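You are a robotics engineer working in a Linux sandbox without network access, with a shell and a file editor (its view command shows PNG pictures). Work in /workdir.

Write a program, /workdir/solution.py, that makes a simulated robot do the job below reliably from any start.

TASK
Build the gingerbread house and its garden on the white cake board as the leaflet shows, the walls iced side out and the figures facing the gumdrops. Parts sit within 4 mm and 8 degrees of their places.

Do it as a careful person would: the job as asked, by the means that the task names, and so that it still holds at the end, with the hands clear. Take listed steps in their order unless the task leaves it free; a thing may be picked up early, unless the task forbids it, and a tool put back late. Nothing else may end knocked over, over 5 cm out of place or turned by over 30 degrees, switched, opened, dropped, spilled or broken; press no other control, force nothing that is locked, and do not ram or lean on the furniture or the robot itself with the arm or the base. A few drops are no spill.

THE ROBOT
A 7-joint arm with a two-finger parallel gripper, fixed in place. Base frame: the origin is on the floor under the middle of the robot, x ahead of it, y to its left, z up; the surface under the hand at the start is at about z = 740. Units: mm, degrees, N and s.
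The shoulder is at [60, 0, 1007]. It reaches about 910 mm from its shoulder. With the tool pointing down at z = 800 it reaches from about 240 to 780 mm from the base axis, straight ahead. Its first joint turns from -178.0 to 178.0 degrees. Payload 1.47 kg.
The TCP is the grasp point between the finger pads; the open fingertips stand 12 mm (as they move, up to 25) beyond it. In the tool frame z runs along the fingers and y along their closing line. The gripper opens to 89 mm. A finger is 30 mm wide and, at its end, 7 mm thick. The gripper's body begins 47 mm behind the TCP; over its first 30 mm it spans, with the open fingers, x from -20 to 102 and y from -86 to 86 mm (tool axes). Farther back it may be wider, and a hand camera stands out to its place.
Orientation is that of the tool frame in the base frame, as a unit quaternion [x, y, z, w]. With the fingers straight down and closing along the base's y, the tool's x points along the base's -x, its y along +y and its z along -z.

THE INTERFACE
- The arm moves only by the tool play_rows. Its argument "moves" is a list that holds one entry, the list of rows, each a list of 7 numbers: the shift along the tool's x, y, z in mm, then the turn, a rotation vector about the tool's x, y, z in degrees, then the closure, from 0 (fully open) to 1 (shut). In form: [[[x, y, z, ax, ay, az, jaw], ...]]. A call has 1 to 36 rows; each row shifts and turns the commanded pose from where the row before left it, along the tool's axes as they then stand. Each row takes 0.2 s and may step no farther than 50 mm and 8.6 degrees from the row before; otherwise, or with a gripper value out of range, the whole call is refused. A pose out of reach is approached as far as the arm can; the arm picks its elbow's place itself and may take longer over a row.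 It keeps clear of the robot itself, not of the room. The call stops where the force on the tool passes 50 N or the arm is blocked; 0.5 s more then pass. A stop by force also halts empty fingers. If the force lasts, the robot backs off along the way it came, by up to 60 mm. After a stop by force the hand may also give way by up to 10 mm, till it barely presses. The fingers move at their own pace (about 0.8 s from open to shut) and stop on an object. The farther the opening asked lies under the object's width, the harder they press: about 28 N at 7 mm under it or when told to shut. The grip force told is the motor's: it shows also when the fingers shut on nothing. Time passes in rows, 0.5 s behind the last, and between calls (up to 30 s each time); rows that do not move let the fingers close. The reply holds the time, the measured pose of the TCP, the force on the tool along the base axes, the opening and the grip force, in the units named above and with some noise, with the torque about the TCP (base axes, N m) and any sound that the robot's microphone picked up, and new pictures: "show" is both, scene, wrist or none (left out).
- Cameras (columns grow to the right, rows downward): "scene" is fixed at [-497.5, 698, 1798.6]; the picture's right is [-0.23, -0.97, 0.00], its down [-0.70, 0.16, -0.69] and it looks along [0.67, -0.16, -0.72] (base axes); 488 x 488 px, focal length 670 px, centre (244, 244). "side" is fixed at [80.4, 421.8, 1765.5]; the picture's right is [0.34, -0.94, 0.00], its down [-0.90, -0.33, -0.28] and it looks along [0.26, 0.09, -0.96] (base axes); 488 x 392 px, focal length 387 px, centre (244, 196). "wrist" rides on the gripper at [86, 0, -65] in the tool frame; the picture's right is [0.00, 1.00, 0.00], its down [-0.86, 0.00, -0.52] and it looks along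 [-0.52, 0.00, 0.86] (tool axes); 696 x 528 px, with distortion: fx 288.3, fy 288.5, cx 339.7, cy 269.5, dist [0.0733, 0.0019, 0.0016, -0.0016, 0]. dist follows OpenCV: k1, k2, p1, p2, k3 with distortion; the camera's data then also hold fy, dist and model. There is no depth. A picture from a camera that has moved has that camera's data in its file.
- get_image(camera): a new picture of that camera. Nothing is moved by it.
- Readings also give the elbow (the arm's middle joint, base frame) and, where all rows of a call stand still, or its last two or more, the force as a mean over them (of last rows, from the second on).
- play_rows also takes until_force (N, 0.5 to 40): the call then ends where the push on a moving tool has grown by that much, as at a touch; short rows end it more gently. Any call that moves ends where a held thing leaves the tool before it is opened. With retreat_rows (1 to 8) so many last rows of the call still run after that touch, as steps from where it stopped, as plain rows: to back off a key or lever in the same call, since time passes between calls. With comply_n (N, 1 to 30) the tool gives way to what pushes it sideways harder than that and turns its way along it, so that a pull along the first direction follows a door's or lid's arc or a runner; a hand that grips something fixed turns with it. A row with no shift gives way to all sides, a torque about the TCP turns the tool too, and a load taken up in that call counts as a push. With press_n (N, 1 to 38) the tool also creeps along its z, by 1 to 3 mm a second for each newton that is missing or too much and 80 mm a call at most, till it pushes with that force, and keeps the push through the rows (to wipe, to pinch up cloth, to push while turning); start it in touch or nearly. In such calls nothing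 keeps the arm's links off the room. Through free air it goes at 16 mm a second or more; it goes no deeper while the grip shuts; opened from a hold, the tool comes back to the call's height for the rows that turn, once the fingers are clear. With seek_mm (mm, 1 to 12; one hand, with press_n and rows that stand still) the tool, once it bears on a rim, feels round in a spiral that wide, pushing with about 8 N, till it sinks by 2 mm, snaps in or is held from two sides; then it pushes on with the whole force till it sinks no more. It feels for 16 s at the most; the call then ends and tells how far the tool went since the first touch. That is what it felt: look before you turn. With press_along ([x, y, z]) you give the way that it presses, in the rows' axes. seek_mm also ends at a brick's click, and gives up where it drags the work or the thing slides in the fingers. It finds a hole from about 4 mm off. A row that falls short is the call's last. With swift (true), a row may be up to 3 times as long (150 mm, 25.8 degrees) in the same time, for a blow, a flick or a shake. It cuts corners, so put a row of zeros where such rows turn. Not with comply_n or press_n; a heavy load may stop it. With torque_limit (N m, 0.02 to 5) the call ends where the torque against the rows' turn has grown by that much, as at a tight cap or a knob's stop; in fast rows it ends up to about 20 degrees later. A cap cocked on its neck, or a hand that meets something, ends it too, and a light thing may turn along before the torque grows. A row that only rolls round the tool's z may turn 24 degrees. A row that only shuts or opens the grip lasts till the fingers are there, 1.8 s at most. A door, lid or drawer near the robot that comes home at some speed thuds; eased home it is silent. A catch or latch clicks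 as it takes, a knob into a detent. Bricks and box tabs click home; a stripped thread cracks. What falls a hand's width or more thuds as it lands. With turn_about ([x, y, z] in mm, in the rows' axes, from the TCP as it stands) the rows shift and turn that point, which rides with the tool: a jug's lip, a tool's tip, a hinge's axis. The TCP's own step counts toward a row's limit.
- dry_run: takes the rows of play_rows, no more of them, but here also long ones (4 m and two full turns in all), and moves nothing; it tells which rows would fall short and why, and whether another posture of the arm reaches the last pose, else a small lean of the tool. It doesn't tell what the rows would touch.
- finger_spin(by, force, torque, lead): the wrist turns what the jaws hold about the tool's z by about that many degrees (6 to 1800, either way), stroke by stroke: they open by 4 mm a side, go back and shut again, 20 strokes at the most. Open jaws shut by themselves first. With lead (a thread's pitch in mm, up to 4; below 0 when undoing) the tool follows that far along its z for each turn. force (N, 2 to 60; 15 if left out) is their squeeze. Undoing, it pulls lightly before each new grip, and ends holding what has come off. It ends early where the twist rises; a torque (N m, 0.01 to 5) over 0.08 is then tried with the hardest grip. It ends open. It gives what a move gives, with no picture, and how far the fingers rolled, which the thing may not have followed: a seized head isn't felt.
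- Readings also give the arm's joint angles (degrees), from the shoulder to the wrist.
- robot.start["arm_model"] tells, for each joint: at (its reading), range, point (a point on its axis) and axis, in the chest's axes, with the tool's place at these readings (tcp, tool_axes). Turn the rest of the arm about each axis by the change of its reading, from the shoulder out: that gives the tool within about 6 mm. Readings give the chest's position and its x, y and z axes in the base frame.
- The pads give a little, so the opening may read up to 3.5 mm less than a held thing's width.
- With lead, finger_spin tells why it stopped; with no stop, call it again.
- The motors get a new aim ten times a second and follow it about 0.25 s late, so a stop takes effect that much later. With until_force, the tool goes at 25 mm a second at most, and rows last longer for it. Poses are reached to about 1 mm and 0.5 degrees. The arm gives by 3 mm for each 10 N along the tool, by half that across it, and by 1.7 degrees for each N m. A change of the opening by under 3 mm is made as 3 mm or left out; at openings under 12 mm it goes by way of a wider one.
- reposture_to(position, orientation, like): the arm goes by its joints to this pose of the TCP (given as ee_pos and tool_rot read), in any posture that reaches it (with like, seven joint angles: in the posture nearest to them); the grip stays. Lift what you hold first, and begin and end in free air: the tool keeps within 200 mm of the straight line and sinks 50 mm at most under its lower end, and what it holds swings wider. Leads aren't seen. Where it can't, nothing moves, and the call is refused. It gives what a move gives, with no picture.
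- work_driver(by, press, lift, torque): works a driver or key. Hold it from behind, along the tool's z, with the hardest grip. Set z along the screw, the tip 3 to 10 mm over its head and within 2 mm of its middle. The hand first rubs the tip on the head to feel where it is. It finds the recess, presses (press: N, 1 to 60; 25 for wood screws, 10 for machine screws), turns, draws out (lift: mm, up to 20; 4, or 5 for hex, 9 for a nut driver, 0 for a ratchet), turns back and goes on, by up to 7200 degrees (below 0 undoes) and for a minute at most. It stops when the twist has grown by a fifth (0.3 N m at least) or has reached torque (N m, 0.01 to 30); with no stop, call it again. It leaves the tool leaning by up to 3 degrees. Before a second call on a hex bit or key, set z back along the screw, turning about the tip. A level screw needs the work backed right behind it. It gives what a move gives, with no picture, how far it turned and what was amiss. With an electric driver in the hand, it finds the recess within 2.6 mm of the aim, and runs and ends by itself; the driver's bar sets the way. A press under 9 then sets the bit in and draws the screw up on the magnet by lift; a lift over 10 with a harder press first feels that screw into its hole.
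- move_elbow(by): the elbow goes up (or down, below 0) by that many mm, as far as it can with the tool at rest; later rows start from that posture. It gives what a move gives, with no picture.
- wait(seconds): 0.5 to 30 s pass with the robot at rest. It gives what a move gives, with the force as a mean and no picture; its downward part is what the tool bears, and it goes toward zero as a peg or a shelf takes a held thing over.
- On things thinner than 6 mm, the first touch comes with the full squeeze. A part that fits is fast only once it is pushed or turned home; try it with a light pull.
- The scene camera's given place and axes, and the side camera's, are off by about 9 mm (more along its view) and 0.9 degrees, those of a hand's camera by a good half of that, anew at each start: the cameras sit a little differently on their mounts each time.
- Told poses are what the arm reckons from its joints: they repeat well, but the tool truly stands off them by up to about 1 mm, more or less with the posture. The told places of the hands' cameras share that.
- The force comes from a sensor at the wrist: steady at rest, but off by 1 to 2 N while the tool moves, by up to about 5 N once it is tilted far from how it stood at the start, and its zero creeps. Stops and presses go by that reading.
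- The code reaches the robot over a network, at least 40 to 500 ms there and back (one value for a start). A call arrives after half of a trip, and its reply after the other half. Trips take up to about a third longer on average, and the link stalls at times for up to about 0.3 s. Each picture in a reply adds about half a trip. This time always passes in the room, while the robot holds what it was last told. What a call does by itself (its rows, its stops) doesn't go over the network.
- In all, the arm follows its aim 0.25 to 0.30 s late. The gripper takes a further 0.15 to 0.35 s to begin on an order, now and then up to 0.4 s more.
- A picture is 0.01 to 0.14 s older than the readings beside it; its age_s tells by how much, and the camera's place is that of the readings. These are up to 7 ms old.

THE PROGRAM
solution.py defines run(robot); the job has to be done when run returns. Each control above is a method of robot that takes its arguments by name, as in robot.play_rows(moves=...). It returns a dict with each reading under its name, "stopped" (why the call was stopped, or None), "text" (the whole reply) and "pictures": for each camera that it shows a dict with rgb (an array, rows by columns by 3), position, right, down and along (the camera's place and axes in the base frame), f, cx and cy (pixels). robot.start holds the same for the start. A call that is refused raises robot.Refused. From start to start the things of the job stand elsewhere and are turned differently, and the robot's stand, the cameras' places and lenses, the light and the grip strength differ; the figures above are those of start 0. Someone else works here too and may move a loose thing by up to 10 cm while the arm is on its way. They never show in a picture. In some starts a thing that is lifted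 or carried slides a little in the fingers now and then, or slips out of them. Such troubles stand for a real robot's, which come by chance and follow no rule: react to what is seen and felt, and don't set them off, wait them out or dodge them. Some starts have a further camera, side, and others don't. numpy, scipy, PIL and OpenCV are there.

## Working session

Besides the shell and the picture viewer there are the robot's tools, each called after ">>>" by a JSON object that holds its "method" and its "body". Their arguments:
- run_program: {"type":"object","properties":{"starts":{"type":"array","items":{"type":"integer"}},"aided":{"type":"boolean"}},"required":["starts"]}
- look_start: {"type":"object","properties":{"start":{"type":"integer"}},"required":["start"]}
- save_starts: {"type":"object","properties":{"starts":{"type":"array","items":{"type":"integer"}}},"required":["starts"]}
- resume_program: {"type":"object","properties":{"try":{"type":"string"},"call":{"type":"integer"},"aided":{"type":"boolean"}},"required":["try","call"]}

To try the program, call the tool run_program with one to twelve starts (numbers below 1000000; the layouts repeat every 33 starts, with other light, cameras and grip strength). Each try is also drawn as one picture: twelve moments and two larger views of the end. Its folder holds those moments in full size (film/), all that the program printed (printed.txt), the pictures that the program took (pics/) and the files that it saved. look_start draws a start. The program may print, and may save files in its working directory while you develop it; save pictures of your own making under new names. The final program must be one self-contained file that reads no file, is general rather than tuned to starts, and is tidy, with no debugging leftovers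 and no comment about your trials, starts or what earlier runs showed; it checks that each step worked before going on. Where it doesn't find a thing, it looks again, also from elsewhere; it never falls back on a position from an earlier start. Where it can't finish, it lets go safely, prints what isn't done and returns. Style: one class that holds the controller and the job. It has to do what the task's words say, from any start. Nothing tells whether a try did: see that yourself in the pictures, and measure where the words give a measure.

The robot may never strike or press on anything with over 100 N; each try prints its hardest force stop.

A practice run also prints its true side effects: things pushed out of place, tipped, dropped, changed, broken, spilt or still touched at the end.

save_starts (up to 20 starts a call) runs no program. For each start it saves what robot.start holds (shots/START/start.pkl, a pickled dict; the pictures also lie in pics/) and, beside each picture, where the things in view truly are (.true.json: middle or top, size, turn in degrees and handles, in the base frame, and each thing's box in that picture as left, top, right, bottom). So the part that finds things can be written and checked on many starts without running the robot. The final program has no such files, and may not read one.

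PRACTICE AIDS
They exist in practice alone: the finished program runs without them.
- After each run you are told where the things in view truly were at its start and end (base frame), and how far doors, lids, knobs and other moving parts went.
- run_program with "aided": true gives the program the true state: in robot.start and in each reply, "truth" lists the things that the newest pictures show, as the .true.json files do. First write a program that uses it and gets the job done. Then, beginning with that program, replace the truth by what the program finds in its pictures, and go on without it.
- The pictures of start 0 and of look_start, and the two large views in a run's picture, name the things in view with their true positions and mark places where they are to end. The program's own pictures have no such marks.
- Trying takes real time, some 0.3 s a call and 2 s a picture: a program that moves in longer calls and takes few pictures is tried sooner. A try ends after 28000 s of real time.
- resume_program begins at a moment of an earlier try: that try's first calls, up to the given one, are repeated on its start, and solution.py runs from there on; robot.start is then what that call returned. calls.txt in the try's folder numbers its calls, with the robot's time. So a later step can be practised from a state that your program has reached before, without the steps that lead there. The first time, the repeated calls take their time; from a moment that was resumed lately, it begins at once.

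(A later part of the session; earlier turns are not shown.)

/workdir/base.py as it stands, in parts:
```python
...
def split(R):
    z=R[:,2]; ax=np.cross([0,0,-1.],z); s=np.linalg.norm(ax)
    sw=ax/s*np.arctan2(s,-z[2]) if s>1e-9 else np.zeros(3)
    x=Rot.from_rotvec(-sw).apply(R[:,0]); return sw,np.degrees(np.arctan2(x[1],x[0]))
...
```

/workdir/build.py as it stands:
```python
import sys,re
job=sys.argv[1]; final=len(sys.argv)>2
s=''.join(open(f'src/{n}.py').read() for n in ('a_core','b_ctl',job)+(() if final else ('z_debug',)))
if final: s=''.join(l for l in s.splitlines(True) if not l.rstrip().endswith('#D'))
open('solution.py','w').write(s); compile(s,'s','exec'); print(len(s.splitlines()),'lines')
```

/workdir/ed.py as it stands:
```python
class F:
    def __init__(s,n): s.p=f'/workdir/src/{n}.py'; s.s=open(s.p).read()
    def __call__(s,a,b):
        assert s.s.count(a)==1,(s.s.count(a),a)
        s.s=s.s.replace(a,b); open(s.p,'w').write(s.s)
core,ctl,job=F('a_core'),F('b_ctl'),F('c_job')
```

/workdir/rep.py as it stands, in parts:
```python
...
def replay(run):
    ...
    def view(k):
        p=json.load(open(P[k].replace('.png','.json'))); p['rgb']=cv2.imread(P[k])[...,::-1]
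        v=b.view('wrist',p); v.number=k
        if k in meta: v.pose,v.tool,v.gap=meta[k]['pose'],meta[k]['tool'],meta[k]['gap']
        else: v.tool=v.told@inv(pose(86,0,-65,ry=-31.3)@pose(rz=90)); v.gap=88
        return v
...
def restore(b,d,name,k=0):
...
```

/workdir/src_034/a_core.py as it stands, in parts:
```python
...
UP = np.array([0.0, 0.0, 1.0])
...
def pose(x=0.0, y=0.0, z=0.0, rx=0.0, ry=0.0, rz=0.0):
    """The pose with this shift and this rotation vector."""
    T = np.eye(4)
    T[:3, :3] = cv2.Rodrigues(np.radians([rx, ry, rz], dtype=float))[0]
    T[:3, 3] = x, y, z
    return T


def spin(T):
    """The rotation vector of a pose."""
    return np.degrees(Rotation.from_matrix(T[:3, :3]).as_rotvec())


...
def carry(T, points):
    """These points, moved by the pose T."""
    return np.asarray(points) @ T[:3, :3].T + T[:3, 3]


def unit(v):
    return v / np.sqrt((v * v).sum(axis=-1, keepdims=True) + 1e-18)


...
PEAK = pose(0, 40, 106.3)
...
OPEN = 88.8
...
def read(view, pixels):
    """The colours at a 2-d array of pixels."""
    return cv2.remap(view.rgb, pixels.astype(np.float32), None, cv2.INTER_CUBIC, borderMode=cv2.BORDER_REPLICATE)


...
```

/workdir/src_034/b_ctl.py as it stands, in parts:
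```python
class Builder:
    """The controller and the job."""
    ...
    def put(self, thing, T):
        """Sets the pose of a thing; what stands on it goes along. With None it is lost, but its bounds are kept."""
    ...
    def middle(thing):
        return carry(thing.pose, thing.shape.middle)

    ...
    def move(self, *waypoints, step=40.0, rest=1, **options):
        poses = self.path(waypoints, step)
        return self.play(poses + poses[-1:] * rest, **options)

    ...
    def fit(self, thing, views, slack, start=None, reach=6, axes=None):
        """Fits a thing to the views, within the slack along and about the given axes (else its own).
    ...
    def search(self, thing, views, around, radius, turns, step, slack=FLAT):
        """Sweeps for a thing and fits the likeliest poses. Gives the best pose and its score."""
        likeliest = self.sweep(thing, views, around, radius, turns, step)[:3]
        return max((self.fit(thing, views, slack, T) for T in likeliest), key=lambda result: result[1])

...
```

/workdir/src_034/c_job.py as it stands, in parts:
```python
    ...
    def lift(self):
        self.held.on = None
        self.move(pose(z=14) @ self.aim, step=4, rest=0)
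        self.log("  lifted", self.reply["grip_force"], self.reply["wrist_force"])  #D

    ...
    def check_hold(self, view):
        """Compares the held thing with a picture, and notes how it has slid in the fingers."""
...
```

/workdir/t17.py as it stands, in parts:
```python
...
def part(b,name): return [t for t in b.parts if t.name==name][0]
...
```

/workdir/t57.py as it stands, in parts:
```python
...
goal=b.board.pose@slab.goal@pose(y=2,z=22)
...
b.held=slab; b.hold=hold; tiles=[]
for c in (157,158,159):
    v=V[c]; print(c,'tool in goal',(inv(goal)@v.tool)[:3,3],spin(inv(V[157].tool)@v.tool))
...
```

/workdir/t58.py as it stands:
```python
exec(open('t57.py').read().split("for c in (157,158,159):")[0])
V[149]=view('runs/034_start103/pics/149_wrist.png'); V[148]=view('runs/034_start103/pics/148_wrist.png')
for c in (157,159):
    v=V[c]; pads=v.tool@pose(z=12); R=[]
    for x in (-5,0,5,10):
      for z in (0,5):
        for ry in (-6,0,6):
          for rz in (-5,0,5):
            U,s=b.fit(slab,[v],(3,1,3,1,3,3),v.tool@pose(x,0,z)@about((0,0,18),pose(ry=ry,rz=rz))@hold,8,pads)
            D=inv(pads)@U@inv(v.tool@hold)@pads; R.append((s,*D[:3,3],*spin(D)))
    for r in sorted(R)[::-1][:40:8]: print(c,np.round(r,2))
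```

```bash
cd /workdir && ls runs | tail -60 | tr '\n' ' '; echo; python - <<'E'
import glob,re
for f in sorted(glob.glob('runs/02[6-9]*/log.txt')+glob.glob('runs/03*/log.txt')):
    cur=None
    for l in open(f):
        m=re.search(r'== (.*) \d+$',l)
        if m: cur=m.group(1)
        if cur and ('slab' in cur) and ('  hold' in l or 'laid' in l or 'CHECK' in l) :
            if '  hold' in l:
                e=float(l.split('hold')[1].split()[0])
                if e<0.72: print(f.split('/')[1],cur,l.strip())
E
```

```text
026_start67 026_start68 026_start69 027_start58 027_start59 027_start62 027_start67 028_start47 028_start48 028_start49 028_start50 028_start52 028_start53 028_start54 028_start55 028_start56 028_start91 028_start92 028_start95 029_start124 029_start70 029_start71 029_start72 029_start73 029_start74 029_start75 029_start76 029_start77 029_start78 029_start79 029_start86 030_start124 031_start106 031_start157 031_start80 031_start81 031_start82 031_start83 031_start84 031_start85 031_start87 031_start88 031_start89 031_start90 032_start157 033_start92 034_start100 034_start101 034_start102 034_start103 034_start104 034_start105 034_start107 034_start108 034_start96 034_start97 034_start98 034_start99 035_start103 tmp 
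026_start58 left roof slab [130 328s]   hold 0.67 [-0.07 -0.16 -0.01] [ 0.06 -0.2  -0.1 ] loose 0.76 [-1.1  -0.01  0.59] [-0.   -0.27 -0.01] 5.7
026_start59 left roof slab [129 348s]   hold 0.59 [-0.1   0.03  0.02] [-0.08 -0.13  0.09] loose 0.88 [-1.43  0.06  0.93] [-0.06 -0.55 -0.03] 6.9
026_start63 left roof slab [132 350s]   hold 0.15 [0.08 0.   0.06] [-0.02  0.06  0.01] loose 0.53 [ 0.91 -0.06  3.92] [-0.02 -0.91  0.15] 6.0
026_start63 left roof slab [133 352s]   hold 0.51 [-0.14 -0.12 -0.1 ] [ 0.09 -0.04 -0.01] loose 0.57 [-0.45 -0.17 -0.17] [0.07 0.06 0.19] 5.1
026_start64 left roof slab [128 315s]   hold 0.59 [-0.09 -0.41  0.03] [ 0.17 -0.32 -0.19] loose 0.59 [-1.96  0.    1.88] [-0.   -0.24 -0.07] 7.9
026_start68 right roof slab [115 302s]   hold 0.54 [ 0.09 -0.28  0.28] [0.29 0.23 0.14] loose 0.85 [-1.99  0.06 -0.4 ] [ 0.41  2.68 -0.26] 6.0
027_start58 left roof slab [130 334s]   hold 0.6 [-0.13 -0.   -0.19] [-0.01 -0.24  0.01] loose 0.7 [-1.32  0.03  0.92] [-0.02  1.06 -0.05] 5.7
027_start59 left roof slab [132 356s]   hold 0.7 [-0.25 -0.16 -0.17] [ 0.1  -0.12 -0.02] loose 0.85 [-0.89  0.06 -0.34] [-0.06 -0.15 -0.05] 7.0
027_start62 right roof slab [136 337s]   hold 0.36 [-0.07  0.02  0.05] [-0.    0.03 -0.06] loose 0.64 [-0.35  0.19  3.57] [-0.04 -0.86 -0.39] 6.3
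027_start62 right roof slab [137 338s]   hold 0.65 [-0.31  0.02  0.09] [ 0.06 -0.14 -0.39] loose 0.85 [-0.72  0.28  0.78] [-0.1  -0.39 -0.5 ] 6.3
028_start47 right roof slab [114 297s]   hold 0.67 [-0.16  0.21 -0.07] [-0.08 -0.22  0.03] loose 0.76 [-0.84  0.04  0.49] [-0.02 -0.46 -0.01] 8.3
028_start49 right roof slab [154 417s]   hold 0.63 [-0.18  0.1   0.62] [-0.02 -0.02 -0.09] loose 0.95 [-1.8  -0.    1.05] [-0.08  0.72  0.08] 4.9
028_start49 left roof slab [171 470s]   hold 0.0 [-0.  0.  0.] [ 0.  0. -0.] loose 0.79 [-1.44 -0.13  4.46] [ 0.07 -0.08  0.03] 3.7
028_start52 left roof slab [130 373s]   hold 0.34 [0.07 0.07 0.09] [-0.04  0.02  0.02] loose 0.79 [ 0.63 -0.03  2.88] [-0.05 -0.51  0.11] 7.4
028_start53 right roof slab [139 322s]   hold 0.57 [-0.04 -0.05  0.39] [ 0.04 -0.22 -0.02] loose 0.76 [-0.07 -0.06  0.53] [ 0.05 -0.31 -0.03] 8.0
028_start56 right roof slab [118 336s]   hold 0.68 [-0.31  0.21 -0.29] [ 0.29 -0.05 -0.  ] loose 0.84 [-1.07  0.26 -0.71] [ 0.12  0.93 -0.05] 6.2
028_start56 left roof slab [133 373s]   hold 0.16 [ 0.1  -0.21 -0.  ] [0.04 0.01 0.05] loose 0.66 [ 0.47 -0.29  6.26] [ 0.02 -0.97  0.59] 5.0
029_start70 right roof slab [115 324s]   hold 0.67 [-0.08  0.05 -0.12] [-0.03 -0.26  0.11] loose 0.77 [-0.96 -0.05  0.33] [ 0.04 -0.41  0.08] 8.0
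029_start72 left roof slab [134 407s]   hold 0.21 [0.15 0.16 0.21] [-0.16  0.02  0.14] loose 0.39 [-0.87 -0.12  2.33] [0.04 2.43 0.26] 7.1
029_start72 left roof slab [137 418s]   hold 0.24 [0.09 0.11 0.14] [-0.11  0.02  0.1 ] loose 0.35 [-0.98 -0.12  2.06] [0.06 2.68 0.29] 6.8
029_start73 right roof slab [111 318s]   hold 0.09 [ 0.22 -0.02  0.13] [ 0.03  0.   -0.02] loose 0.95 [ 0.16 -0.28  4.21] [ 0.26 -0.26 -0.  ] 7.4
029_start74 right roof slab [111 286s]   hold 0.56 [-0.12  0.09 -0.06] [-0.03 -0.12 -0.02] loose 0.72 [-0.64  0.07 -0.13] [-0.04 -0.41 -0.08] 6.1
029_start74 right roof slab [112 288s]   hold 0.71 [-0.15 -0.05 -0.07] [ 0.04  0.   -0.1 ] loose 0.74 [-0.55 -0.   -0.19] [ 0.    0.25 -0.  ] 6.7
029_start78 left roof slab [146 360s]   hold 0.68 [-0.13  0.08 -0.24] [-0.02 -0.25  0.01] loose 0.86 [-1.26  0.02 -0.28] [-0.04 -0.07 -0.01] 5.1
029_start79 left roof slab [173 456s]   hold 0.26 [-0.12 -0.2  -0.01] [ 0.05 -0.03  0.19] loose 0.75 [-0.05 -0.18  3.23] [ 0.01 -0.38  0.25] 5.3
031_start106 right roof slab [112 290s]   hold 0.22 [0.25 0.04 0.12] [ 0.02 -0.02 -0.11] loose 0.93 [-1.1   0.17  4.59] [-0.02 -7.44 -0.54] 6.1
031_start80 right roof slab [112 319s]   hold 0.65 [-0.19 -0.03 -0.05] [ 0.03 -0.21 -0.11] loose 0.57 [-0.33 -0.16  0.3 ] [ 0.11 -0.5  -0.17] 6.9
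031_start90 right roof slab [116 307s]   hold 0.55 [-0.14  0.32  0.11] [-0.24  0.06  0.01] loose 0.93 [-1.93  0.24  0.34] [-0.28  0.66  0.06] 7.1
```

```bash
cd /workdir && cat t56.py; python t58.py; sed -n 1,400p runs/034_start103/calls.txt | wc -l; ls runs/034_start103 | head -20
```

```text
exec(open('rep.py').read())
Builder.log=lambda s,*a: None
b,d,_=replay('035_start103')
P=sorted(glob.glob('runs/034_start103/pics/*_wrist.png'),key=lambda p:int(p.split('/')[-1].split('_')[0]))
def view(path):
    p=json.load(open(path.replace('.png','.json'))); p['rgb']=cv2.imread(path)[...,::-1]
    v=b.view('wrist',p); v.number=0; v.tool=v.told@inv(pose(86,0,-65,ry=-31.3)@pose(rz=90)); v.gap=25; return v
T=dict((int(l.split()[0]),float(l.split()[1])) for l in open('runs/034_start103/calls.txt') if l[0].isdigit())
for p in b.parts[4:]: b.put(p,None)
for p in b.parts[:4]: b.put(p,b.board.pose@p.goal)
if __name__=='__main__':
  for path in P:
    c=int(path.split('/')[-1].split('_')[0])
    if not 50<c<215: continue
    v=view(path); tool=carry(inv(b.board.pose),v.tool[:3,3]); out=[]
    if abs(tool[0])<200:
      for part in b.parts[:4]:
        goal=b.board.pose@part.goal
        m=b.match(part,goal,v,2)
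        if m and m.count>50:
            U,s=b.refit(part,[v],(2,1,1,6,1,1),goal)
            if s>0.4: out.append(f"{part.name[:6]} lean {spin(inv(goal)@U)[0]:.1f} ({s:.2f})")
    print(c,T.get(c),tool.round(),*out)
hold [-1.13  0.25 33.99] [ 0.3  -0.26 29.92]
157 [ 0.81  2.16 -0.14  4.01 -0.4   3.27  2.35]
157 [0.79 2.29 0.04 4.39 0.12 2.86 2.29]
157 [ 0.78  2.27 -0.04  4.35  0.01  2.89  2.3 ]
157 [ 0.53  4.3   0.14  2.87  0.42 -3.57  2.41]
157 [ 0.4  -1.68  0.51 -0.11  0.32  7.77  1.95]
159 [ 0.85  2.11 -0.13  4.18 -0.3   3.15  2.31]
159 [ 0.82  2.43 -0.4   5.11  0.18  2.29  1.9 ]
159 [ 0.62 -2.87  0.59  7.99 -0.32  0.55  0.14]
159 [ 0.54  4.01 -0.62  5.05  0.8  -2.54  1.48]
159 [ 0.49  0.94 -0.75  0.21  0.32  6.34  1.57]
400
calls.txt
film
film.png
pics
printed.txt
solution.py
```

```bash
cd /workdir && python - <<'E'
import glob,re,numpy as np
rows=[]
for f in sorted(glob.glob('runs/02[6-9]*/log.txt')+glob.glob('runs/03*/log.txt')):
    cur=None; last=None
    for l in open(f):
        m=re.search(r'== (.*) \d+$',l)
        if m: cur=m.group(1)
        if cur and ('slab' in cur):
            if '  hold' in l: last=float(l.split('loose')[1].split()[0]); e=float(l.split('hold')[1].split()[0])
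            if 'laid' in l:
                v=[float(x) for x in re.search(r'laid \[(.*?)\]',l).group(1).split()]
                rows.append([f.split('/')[1],cur[:5],v,'STOP' in l,e,last,None])
            if 'CHECK' in l and rows and rows[-1][-1] is None: rows[-1][-1]=l.split('slab')[1].strip()
z=np.array([r[2][2] for r in rows]); s=np.array([r[3] for r in rows])
print(len(z),'stop',s.sum(),np.percentile(z[s],[0,5,25,50,75,95,100]),'free',z[~s])
print('loose',np.percentile([r[5] for r in rows],[0,2,5,10,25,50]))
for r in rows:
    if not r[3] or abs(r[2][2])>1.3 or r[5]<0.7: print(r)
E
```

```text
103 stop 102 [-1.52   -0.835  -0.3025  0.015   0.3575  1.068   5.27  ] free [-1.33]
loose [0.35  0.57  0.641 0.76  0.82  0.88 ]
['026_start60', 'left ', [0.75, 0.36, -0.0], True, 0.73, 0.66, '[0.96 0.12 0.01] [-0.05 -0.36 -0.14] 0.94']
['026_start63', 'right', [0.24, 0.21, -0.84], True, 0.73, 0.51, '[ 0.71  0.04 -0.57] [ 0.28  0.24 -0.4 ] 0.95']
['026_start63', 'left ', [-0.26, 0.57, 3.8], True, 0.51, 0.57, '[-1.27  0.08 -0.27] [-0.2  -0.13 -0.29] 0.86']
['026_start64', 'left ', [0.12, 0.24, 0.27], True, 0.59, 0.59, '[ 1.1   0.14 -0.08] [ 0.22 -0.33  0.12] 0.91']
['026_start67', 'right', [0.39, -0.36, -1.32], True, 0.92, 0.92, '[-0.23  0.26 -1.01] [ 0.   -0.3  -0.07] 0.95']
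['028_start49', 'left ', [-0.17, -0.24, -1.17], True, 0.82, 0.65, '[-1.62  0.41 -0.39] [-0.11  0.02  0.53] 0.94']
['028_start50', 'left ', [-0.11, 0.06, -0.0], True, 0.85, 0.64, '[-0.12  0.73 -0.86] [-0.02 -0.57 -0.11] 0.96']
['028_start56', 'left ', [0.31, 0.32, -1.33], False, 0.76, 0.79, '[-0.   -0.14 -1.02] [-0.19  0.31 -0.13] 0.92']
['029_start72', 'left ', [0.43, 0.06, 5.27], True, 0.24, 0.35, '[-0.6  -0.02 -0.29] [0.22 0.17 0.22] 0.94']
['029_start79', 'left ', [0.06, 0.25, -1.52], True, 0.76, 0.81, '[ 0.3   0.18 -0.18] [-0.09  0.16 -0.16] 0.92']
['031_start80', 'right', [-0.72, -0.1, 0.32], True, 0.65, 0.57, '[-0.28 -0.34 -0.06] [ 0.3   0.23 -0.03] 0.95']
```

```bash
cd /workdir && sed -n 150,215p runs/034_start103/calls.txt | cut -c1-200
```

```text
150 357.1 s play_rows
151 359.0 s play_rows
152 360.0 s play_rows
153 362.5 s play_rows
154 363.7 s play_rows
155 365.6 s play_rows
156 368.5 s play_rows
157 370.9 s play_rows
158 379.8 s play_rows
159 380.9 s play_rows
160 384.9 s play_rows
161 386.9 s play_rows
162 391.8 s play_rows
163 394.4 s play_rows
164 395.3 s play_rows
165 398.5 s play_rows
166 399.5 s play_rows
167 400.6 s play_rows
168 402.0 s play_rows
169 406.3 s play_rows
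170 407.6 s play_rows
171 409.5 s play_rows
172 410.5 s play_rows
173 412.6 s play_rows
174 413.8 s play_rows
175 415.7 s play_rows
176 417.9 s play_rows
177 421.2 s play_rows
178 424.5 s play_rows
179 425.3 s play_rows
180 428.7 s play_rows
181 429.7 s play_rows
182 430.9 s play_rows
183 432.1 s play_rows
184 433.3 s play_rows
185 434.7 s play_rows
186 440.0 s play_rows
187 441.7 s play_rows
188 442.6 s play_rows
189 443.6 s play_rows
190 444.6 s play_rows
191 445.6 s play_rows
192 446.5 s play_rows
193 447.5 s play_rows
194 448.5 s play_rows
195 451.3 s play_rows
196 453.5 s play_rows
197 454.6 s play_rows
198 456.6 s play_rows
199 459.9 s play_rows
200 465.3 s play_rows
201 468.8 s play_rows
202 469.8 s play_rows
203 472.9 s play_rows
204 473.9 s play_rows
205 475.1 s play_rows
206 476.5 s play_rows
207 479.5 s play_rows
208 481.1 s play_rows
209 482.1 s play_rows
210 483.1 s play_rows
211 484.1 s play_rows
212 485.1 s play_rows
213 486.0 s play_rows
214 487.0 s play_rows
215 489.8 s play_rows
```

```bash
cd /workdir && python - <<'E'
from ed import *
job('''        slid, score = self.fit(thing, [view], slack, reach=14, axes=pads)
''','''        slid, score = self.fit(thing, [view], slack, reach=14, axes=pads)
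        if thing.kind == "slab" and expected < 0.75:
            # A slab can turn every way about its knob, and its upper and lower edges are easily taken for each other.
            starts = [pads @ pose(x, 0, z, ry=ry) @ inv(pads) @ thing.pose
                      for x in (0, -4, 4) for z in (0, 4, 8) for ry in (0, -6, 6)]
            slid, score = max((self.fit(thing, [view], (3, 0.6, 3, 0.6, 3, 3), start, 8, pads)
                               for start in [slid] + starts), key=lambda result: result[1])
''')
E
cat > t59.py <<'E'
exec(open('rep.py').read())
import re
Builder.log=lambda s,*a: None
for f in sorted(glob.glob('runs/02[6-9]*/log.txt')+glob.glob('runs/031*/log.txt')):
    L=open(f).read().split('\n'); cur=None; eps=[]
    for l in L:
        m=re.search(r'== (.*) \d+$',l)
        if m: cur=m.group(1); ep=dict(name=cur,holds=[])
        if cur and 'slab' in cur:
            c=int(l[1:].split()[0]) if l.startswith('[') else None
            if '  hold' in l: ep['holds'].append((c,float(l.split('hold')[1].split()[0])))
            if 'laid' in l: ep['laid']=c; ep['off']=np.array([float(x) for x in re.search(r'laid \[(.*?)\]',l).group(1).split()]); eps.append(ep)
            if 'CHECK' in l and 'laid' in ep and 'check' not in ep: ep['check']=l.split('slab')[1].strip()
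    eps=[e for e in eps if min(h[1] for h in e['holds'])<0.75]
    if not eps: continue
    try: b,d,view=replay(f.split('/')[1])
    except Exception as e: print(f,e); continue
    tr={t[0]:t for t in d['trail']}
    for e in eps:
        try: slab=restore(b,d,e['name'],0)
        except Exception: continue
        b.held=slab; b.hold=tr[e['holds'][0][0]][8]; out=[]
        t0=time.time()
        for c,_ in e['holds']:
            ft=[x for x in d['fits'] if x['call']==c and x['name']==slab.name]
            if not ft or not ft[0]['views']: continue
            v=view(ft[0]['views'][0]['number']); b.put(slab,v.tool@b.hold); st=b.check_hold(v)
            out.append((st,round(b.fit(slab,[v],(.3,)*6,reach=2)[1],2)))
        old=tr[e['laid']][8]; D=inv(old)@b.hold
        print(f.split('/')[1],e['name'][:5],out,'old',e['off'],'new',e['off']+D[:3,3],spin(D),e.get('check'),round(time.time()-t0,1))
E
python t59.py
```

```text
026_start58 left  [(True, 0.66)] old [-0.34 -0.1   0.85] new [-0.34 -0.1   0.85] [ 0.  0. -0.] [ 0.13 -0.2  -0.38] [-0.09 -0.39 -0.02] 0.93 0.6
026_start59 left  [(False, 0.88), (True, 0.83)] old [-0.35  0.02 -0.  ] new [-0.3   0.18 -0.3 ] [0.2  0.22 0.16] [-0.08 -0.07  0.34] [-0.11 -0.09 -0.07] 0.96 0.6
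026_start60 left  [(False, 0.87)] old [ 0.75  0.36 -0.  ] new [ 2.13  0.11 -0.89] [-0.08 -1.04 -0.21] [0.96 0.12 0.01] [-0.05 -0.36 -0.14] 0.94 0.6
026_start61 right [(True, 0.75)] old [-0.27 -0.01 -0.27] new [-0.27 -0.01 -0.27] [-0. -0.  0.] [ 0.13  0.04 -0.21] [ 0.21  0.19 -0.39] 0.96 0.6
026_start63 right [(True, 0.72)] old [ 0.24  0.21 -0.84] new [ 0.24  0.21 -0.84] [ 0.  0. -0.] [ 0.71  0.04 -0.57] [ 0.28  0.24 -0.4 ] 0.95 0.5
026_start63 left  [(False, 0.89), (True, 0.89)] old [-0.26  0.57  3.8 ] new [-1.33  1.61  3.68] [ 0.08 -0.25 -1.53] [-1.27  0.08 -0.27] [-0.2  -0.13 -0.29] 0.86 0.6
026_start64 left  [(False, 0.84)] old [0.12 0.24 0.27] new [ 2.55  0.68 -2.14] [ 0.22 -2.08 -0.45] [ 1.1   0.14 -0.08] [ 0.22 -0.33  0.12] 0.91 0.6
026_start68 right [(False, 0.95), (True, 0.95)] old [-0.05 -0.17  0.59] new [ 0.15 -0.41  0.03] [-0.05  0.79 -0.19] [-0.5  -0.82  0.09] [0.76 0.06 0.18] 0.64 0.7
027_start58 left  [(False, 0.8)] old [ 0.69 -0.1  -0.15] new [ 1.65  0.33 -1.8 ] [ 0.15 -2.   -1.47] [ 0.79 -0.17 -0.16] [-0.1  -0.95  0.05] 0.92 0.5
027_start59 left  [(False, 0.86)] old [ 0.11 -0.09  0.65] new [-0.8   0.23  1.24] [-0.26  0.07 -0.02] [-0.78  0.22 -0.09] [-0.09  0.52  0.43] 0.94 0.6
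027_start62 right [(False, 0.94), (True, 0.91), (True, 0.92)] old [-0.02  0.63 -0.73] new [0.16 1.07 0.54] [ 0.48 -0.67  0.64] [-0.27  0.28 -0.66] [-0.01 -0.01  0.07] 0.87 0.7
028_start47 right [(True, 0.66)] old [-0.44 -0.01 -0.35] new [-0.44 -0.01 -0.35] [ 0.  0. -0.] [-0.38 -0.19 -0.08] [ 0.03  0.44 -0.  ] 0.96 0.5
028_start49 right [(False, 0.95), (True, 0.95)] old [-0.11  0.35 -0.14] new [-0.14  0.33 -0.15] [-0.04 -0.05 -0.  ] [ 0.22 -0.77  0.17] [0.41 0.08 0.47] 0.82 0.8
028_start49 left  [(False, 0.84), (True, 0.88)] old [-0.17 -0.24 -1.17] new [-0.38 -0.57 -0.9 ] [-0.14  0.12 -0.22] [-1.62  0.41 -0.39] [-0.11  0.02  0.53] 0.94 0.7
028_start52 left  [(False, 0.82), (True, 0.82)] old [ 0.1  -0.29 -0.64] new [-0.04 -0.51 -0.11] [-0.46 -0.25 -0.27] [-0.04  0.11 -0.21] [ 0.02 -0.15 -0.18] 0.89 0.6
028_start53 right [(False, 0.76), (True, 0.8)] old [-0.29  0.11  0.39] new [-0.27  0.12  0.33] [0.03 0.08 0.06] [-0.33 -0.42  0.  ] [0.14 0.14 0.16] 0.93 0.7
028_start56 right [(False, 0.94), (True, 0.94)] old [0.3  0.07 0.22] new [ 0.41 -0.16 -0.33] [-0.1   0.7  -0.16] [ 0.72  0.14 -0.03] [ 0.44 -0.34  0.2 ] 0.64 0.8
028_start56 left  [(False, 0.9), (True, 0.9)] old [ 0.31  0.32 -1.33] new [ 0.27  0.72 -0.23] [ 0.8   0.89 -0.97] [-0.   -0.14 -1.02] [-0.19  0.31 -0.13] 0.92 0.6
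029_start70 right [(True, 0.66)] old [ 0.66  0.18 -0.58] new [ 0.66  0.18 -0.58] [-0. -0. -0.] [ 0.3   0.39 -0.77] [-0.2  -0.2  -0.47] 0.86 0.6
029_start72 left  [(False, 0.91), (True, 0.92)] old [0.43 0.06 5.27] new [ 0.53  0.62 -0.77] [ 0.6   0.79 -1.73] [-0.6  -0.02 -0.29] [0.22 0.17 0.22] 0.94 0.7
029_start73 right [(False, 0.96), (True, 0.95)] old [ 0.23 -0.53  0.17] new [ 0.21 -0.55  0.15] [-0.03  0.01 -0.01] [ 0.71 -0.01  0.08] [ 0.16 -0.01  0.04] 0.82 0.7
029_start74 right [(False, 0.73), (True, 0.72)] old [-0.08 -0.31 -0.1 ] new [-0.08 -0.35 -0.16] [-0.04  0.09  0.16] [ 0.37  0.12 -0.46] [-0.11  0.07 -0.04] 0.92 1.2
029_start78 left  [(False, 0.87), (True, 0.87)] old [0.4  0.21 0.55] new [ 0.97  0.83 -1.32] [ 0.32 -1.5  -0.72] [-0.94  0.12 -0.06] [-0.1  -0.05  0.17] 0.95 0.6
029_start79 left  [(False, 0.86), (True, 0.87)] old [ 0.06  0.25 -1.52] new [ 0.23 -0.25 -0.33] [-0.72 -0.58 -0.71] [ 0.3   0.18 -0.18] [-0.09  0.16 -0.16] 0.92 0.6
031_start106 right [(False, 0.96), (True, 0.96)] old [-0.48  0.24 -0.52] new [-0.47  0.21 -0.53] [-0.05 -0.09  0.29] [0.27 0.23 0.16] [ 0.2   0.05 -0.25] 0.72 0.7
031_start157 left  [(True, 0.69)] old [ 0.16 -0.52 -0.03] new [ 0.16 -0.52 -0.03] [-0.  0. -0.] [ 1.09 -0.2  -0.22] [-0.14 -0.5  -0.2 ] 0.88 0.5
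031_start80 right [(True, 0.61)] old [-0.72 -0.1   0.32] new [-0.72 -0.1   0.32] [ 0.  0. -0.] [-0.28 -0.34 -0.06] [ 0.3   0.23 -0.03] 0.95 0.5
031_start81 right [(False, 0.95)] old [-0.34 -0.44  0.38] new [-0.25 -0.33 -0.63] [1.21 0.24 0.14] [-0.48  0.61 -0.01] [ 0.12 -0.42 -0.32] 0.75 0.6
031_start90 right [(False, 0.93), (True, 0.93)] old [ 0.08 -0.34 -0.28] new [ 0.1  -0.36 -0.29] [-0.02  0.02 -0.02] [ 0.41 -0.02 -0.17] [ 0.16 -0.24 -0.29] 0.77 0.7
```

```bash
cd /workdir && python - <<'E'
from ed import *
job('''        if thing.kind == "slab" and expected < 0.75:''','''        if thing.kind == "slab" and max(expected, score) < 0.7:''')
job('''        depth = 5.5 if self.held.kind == "gumdrop" else 7
        self.move(pose(*(-depth * up)) @ self.aim, step=0.8, until_force=0.9, rest=0)
''','''        lowest = pose(*(-{"gumdrop": 5.5, "ridge": 7, "slab": 10}[self.held.kind] * up)) @ self.aim
        for force in (0.9, 1.4):
            free = self.move(lowest, step=0.8, until_force=force, rest=0)
            if free or (self.held.pose - target)[:3, 3] @ up < 2.5:
                break
''')
job('''    def lift(self):
        self.held.on = None
        self.move(pose(z=14) @ self.aim, step=4, rest=0)
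''','''    def lift(self):
        """Raises the held thing a little. A slab that has come down beside the house is drawn out from the eaves."""
        thing, way = self.held, 14 * UP
        outward = (self.middle(thing) - carry(self.board.pose, PEAK[:3, 3])) * (1, 1, 0)
        if thing.kind == "slab" and thing.low[2] < self.table + 40 and norm(outward) < 150:
            way = way + 32 * unit(outward)
        thing.on = None
        self.move(pose(*way) @ self.aim, step=4, rest=0)
''')
job('''            ready = all(part.done for part in self.parts if part.kind != "gumdrop")
            dimple = [carry(self.board.pose, (*thing.goal[:2, 3], 0))] * ready
''','''            dimple = [carry(self.board.pose, (*thing.goal[:2, 3], 0))] if thing is self.due else []
''')
job('''        for _ in range(8):
            self.log("==", thing.name, _)  #D
''','''        self.due = thing
        for _ in range(8):
            self.log("==", thing.name, _)  #D
''')
ctl('''        self.gap = OPEN                    # the opening asked for
''','''        self.due = None                    # the part whose turn it is
        self.gap = OPEN                    # the opening asked for
''')
E
sed -i 's/min(h\[1\] for h in e\[.holds.\])<0.75/min(h[1] for h in e["holds"])<0.7/' t59.py; python t59.py; sed -i 's/^for c in (157,158,159):/for c in (157,158,159):/' t57.py; python t57.py
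```

```text
026_start58 left  [(True, 0.66)] old [-0.34 -0.1   0.85] new [-0.34 -0.1   0.85] [ 0.  0. -0.] [ 0.13 -0.2  -0.38] [-0.09 -0.39 -0.02] 0.93 0.1
026_start59 left  [(False, 0.88), (True, 0.82)] old [-0.35  0.02 -0.  ] new [-0.35  0.02  0.  ] [ 0. -0. -0.] [-0.08 -0.07  0.34] [-0.11 -0.09 -0.07] 0.96 0.2
026_start63 left  [(False, 0.89), (True, 0.89)] old [-0.26  0.57  3.8 ] new [-1.33  1.61  3.68] [ 0.08 -0.25 -1.53] [-1.27  0.08 -0.27] [-0.2  -0.13 -0.29] 0.86 0.7
026_start64 left  [(False, 0.84)] old [0.12 0.24 0.27] new [ 2.55  0.68 -2.14] [ 0.22 -2.08 -0.45] [ 1.1   0.14 -0.08] [ 0.22 -0.33  0.12] 0.91 0.7
026_start68 right [(False, 0.86), (True, 0.91)] old [-0.05 -0.17  0.59] new [-0.05 -0.17  0.59] [ 0. -0. -0.] [-0.5  -0.82  0.09] [0.76 0.06 0.18] 0.64 0.2
027_start58 left  [(False, 0.8)] old [ 0.69 -0.1  -0.15] new [ 1.65  0.33 -1.8 ] [ 0.15 -2.   -1.47] [ 0.79 -0.17 -0.16] [-0.1  -0.95  0.05] 0.92 0.6
027_start62 right [(False, 0.94), (True, 0.91), (True, 0.92)] old [-0.02  0.63 -0.73] new [0.16 1.07 0.54] [ 0.48 -0.67  0.64] [-0.27  0.28 -0.66] [-0.01 -0.01  0.07] 0.87 0.7
028_start47 right [(True, 0.66)] old [-0.44 -0.01 -0.35] new [-0.44 -0.01 -0.35] [ 0.  0. -0.] [-0.38 -0.19 -0.08] [ 0.03  0.44 -0.  ] 0.96 0.1
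028_start49 right [(False, 0.95), (True, 0.95)] old [-0.11  0.35 -0.14] new [-0.11  0.35 -0.14] [0. 0. 0.] [ 0.22 -0.77  0.17] [0.41 0.08 0.47] 0.82 0.2
028_start49 left  [(False, 0.83), (True, 0.83)] old [-0.17 -0.24 -1.17] new [-0.17 -0.24 -1.17] [ 0.  0. -0.] [-1.62  0.41 -0.39] [-0.11  0.02  0.53] 0.94 0.1
028_start52 left  [(False, 0.78), (True, 0.82)] old [ 0.1  -0.29 -0.64] new [ 0.1  -0.29 -0.64] [ 0. -0. -0.] [-0.04  0.11 -0.21] [ 0.02 -0.15 -0.18] 0.89 0.1
028_start53 right [(False, 0.76), (True, 0.8)] old [-0.29  0.11  0.39] new [-0.29  0.11  0.39] [ 0. -0.  0.] [-0.33 -0.42  0.  ] [0.14 0.14 0.16] 0.93 0.1
028_start56 right [(False, 0.85), (True, 0.83)] old [0.3  0.07 0.22] new [0.3  0.07 0.22] [-0.  0.  0.] [ 0.72  0.14 -0.03] [ 0.44 -0.34  0.2 ] 0.64 0.1
028_start56 left  [(False, 0.9), (True, 0.9)] old [ 0.31  0.32 -1.33] new [ 0.27  0.72 -0.23] [ 0.8   0.89 -0.97] [-0.   -0.14 -1.02] [-0.19  0.31 -0.13] 0.92 0.6
029_start70 right [(True, 0.66)] old [ 0.66  0.18 -0.58] new [ 0.66  0.18 -0.58] [-0. -0. -0.] [ 0.3   0.39 -0.77] [-0.2  -0.2  -0.47] 0.86 0.1
029_start72 left  [(False, 0.91), (True, 0.92)] old [0.43 0.06 5.27] new [ 0.53  0.62 -0.77] [ 0.6   0.79 -1.73] [-0.6  -0.02 -0.29] [0.22 0.17 0.22] 0.94 0.7
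029_start73 right [(False, 0.95), (True, 0.95)] old [ 0.23 -0.53  0.17] new [ 0.23 -0.53  0.17] [-0.  0. -0.] [ 0.71 -0.01  0.08] [ 0.16 -0.01  0.04] 0.82 0.2
029_start74 right [(False, 0.72), (True, 0.72)] old [-0.08 -0.31 -0.1 ] new [-0.08 -0.31 -0.1 ] [-0. -0.  0.] [ 0.37  0.12 -0.46] [-0.11  0.07 -0.04] 0.92 0.1
029_start78 left  [(False, 0.87), (True, 0.87)] old [0.4  0.21 0.55] new [0.4  0.21 0.55] [-0.  0.  0.] [-0.94  0.12 -0.06] [-0.1  -0.05  0.17] 0.95 0.1
029_start79 left  [(False, 0.76), (True, 0.74)] old [ 0.06  0.25 -1.52] new [ 0.06  0.25 -1.52] [-0.  0.  0.] [ 0.3   0.18 -0.18] [-0.09  0.16 -0.16] 0.92 0.1
031_start106 right [(False, 0.96), (True, 0.95)] old [-0.48  0.24 -0.52] new [-0.48  0.24 -0.52] [-0.  0. -0.] [0.27 0.23 0.16] [ 0.2   0.05 -0.25] 0.72 0.1
031_start80 right [(True, 0.61)] old [-0.72 -0.1   0.32] new [-0.72 -0.1   0.32] [ 0.  0. -0.] [-0.28 -0.34 -0.06] [ 0.3   0.23 -0.03] 0.95 0.5
031_start90 right [(False, 0.93), (True, 0.93)] old [ 0.08 -0.34 -0.28] new [ 0.08 -0.34 -0.28] [-0.  0.  0.] [ 0.41 -0.02 -0.17] [ 0.16 -0.24 -0.29] 0.77 0.1
hold [-1.13  0.25 33.99] [ 0.3  -0.26 29.92]
157 tool in goal [ 1.3  -0.21 33.99] [-0.  0.  0.]
  hold 0.17 [-0.07 -0.12  0.  ] [ 0.02 -0.03  0.09] loose 0.8 [ 2.14 -0.15  4.1 ] [-0.37  3.27  2.31] 0.1
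SLID
   best 0.5658687214360069 [-1.95  0.04  8.4 ] [-0.07  0.24  0.06]
158 tool in goal [-0.58  0.26 40.02] [ 0.37  3.07 -0.02]
  hold 0.88 [ 0.03 -0.03  0.03] [-0.04 -0.05 -0.03] loose 0.88 [ 0.04 -0.04  0.09] [-0.01 -0.14 -0.04] 0.1
   best 0.593786771916047 [-1.95  0.06  8.42] [-0.07  0.22  0.04]
159 tool in goal [-0.33 -0.49 40.87] [ 0.26 -1.12 -0.55]
  hold 0.83 [-0.03 -0.01 -0.02] [-0.02 -0.05  0.01] loose 0.84 [-0.03 -0.01 -0.01] [-0.01 -0.09  0.  ] 0.1
   best 0.6072624517918925 [-1.75  0.05  8.25] [-0.06  0.3   0.06]
```

```bash
cd /workdir && python build.py c_job && cp -r src src_036
```

```text
1797 lines
```

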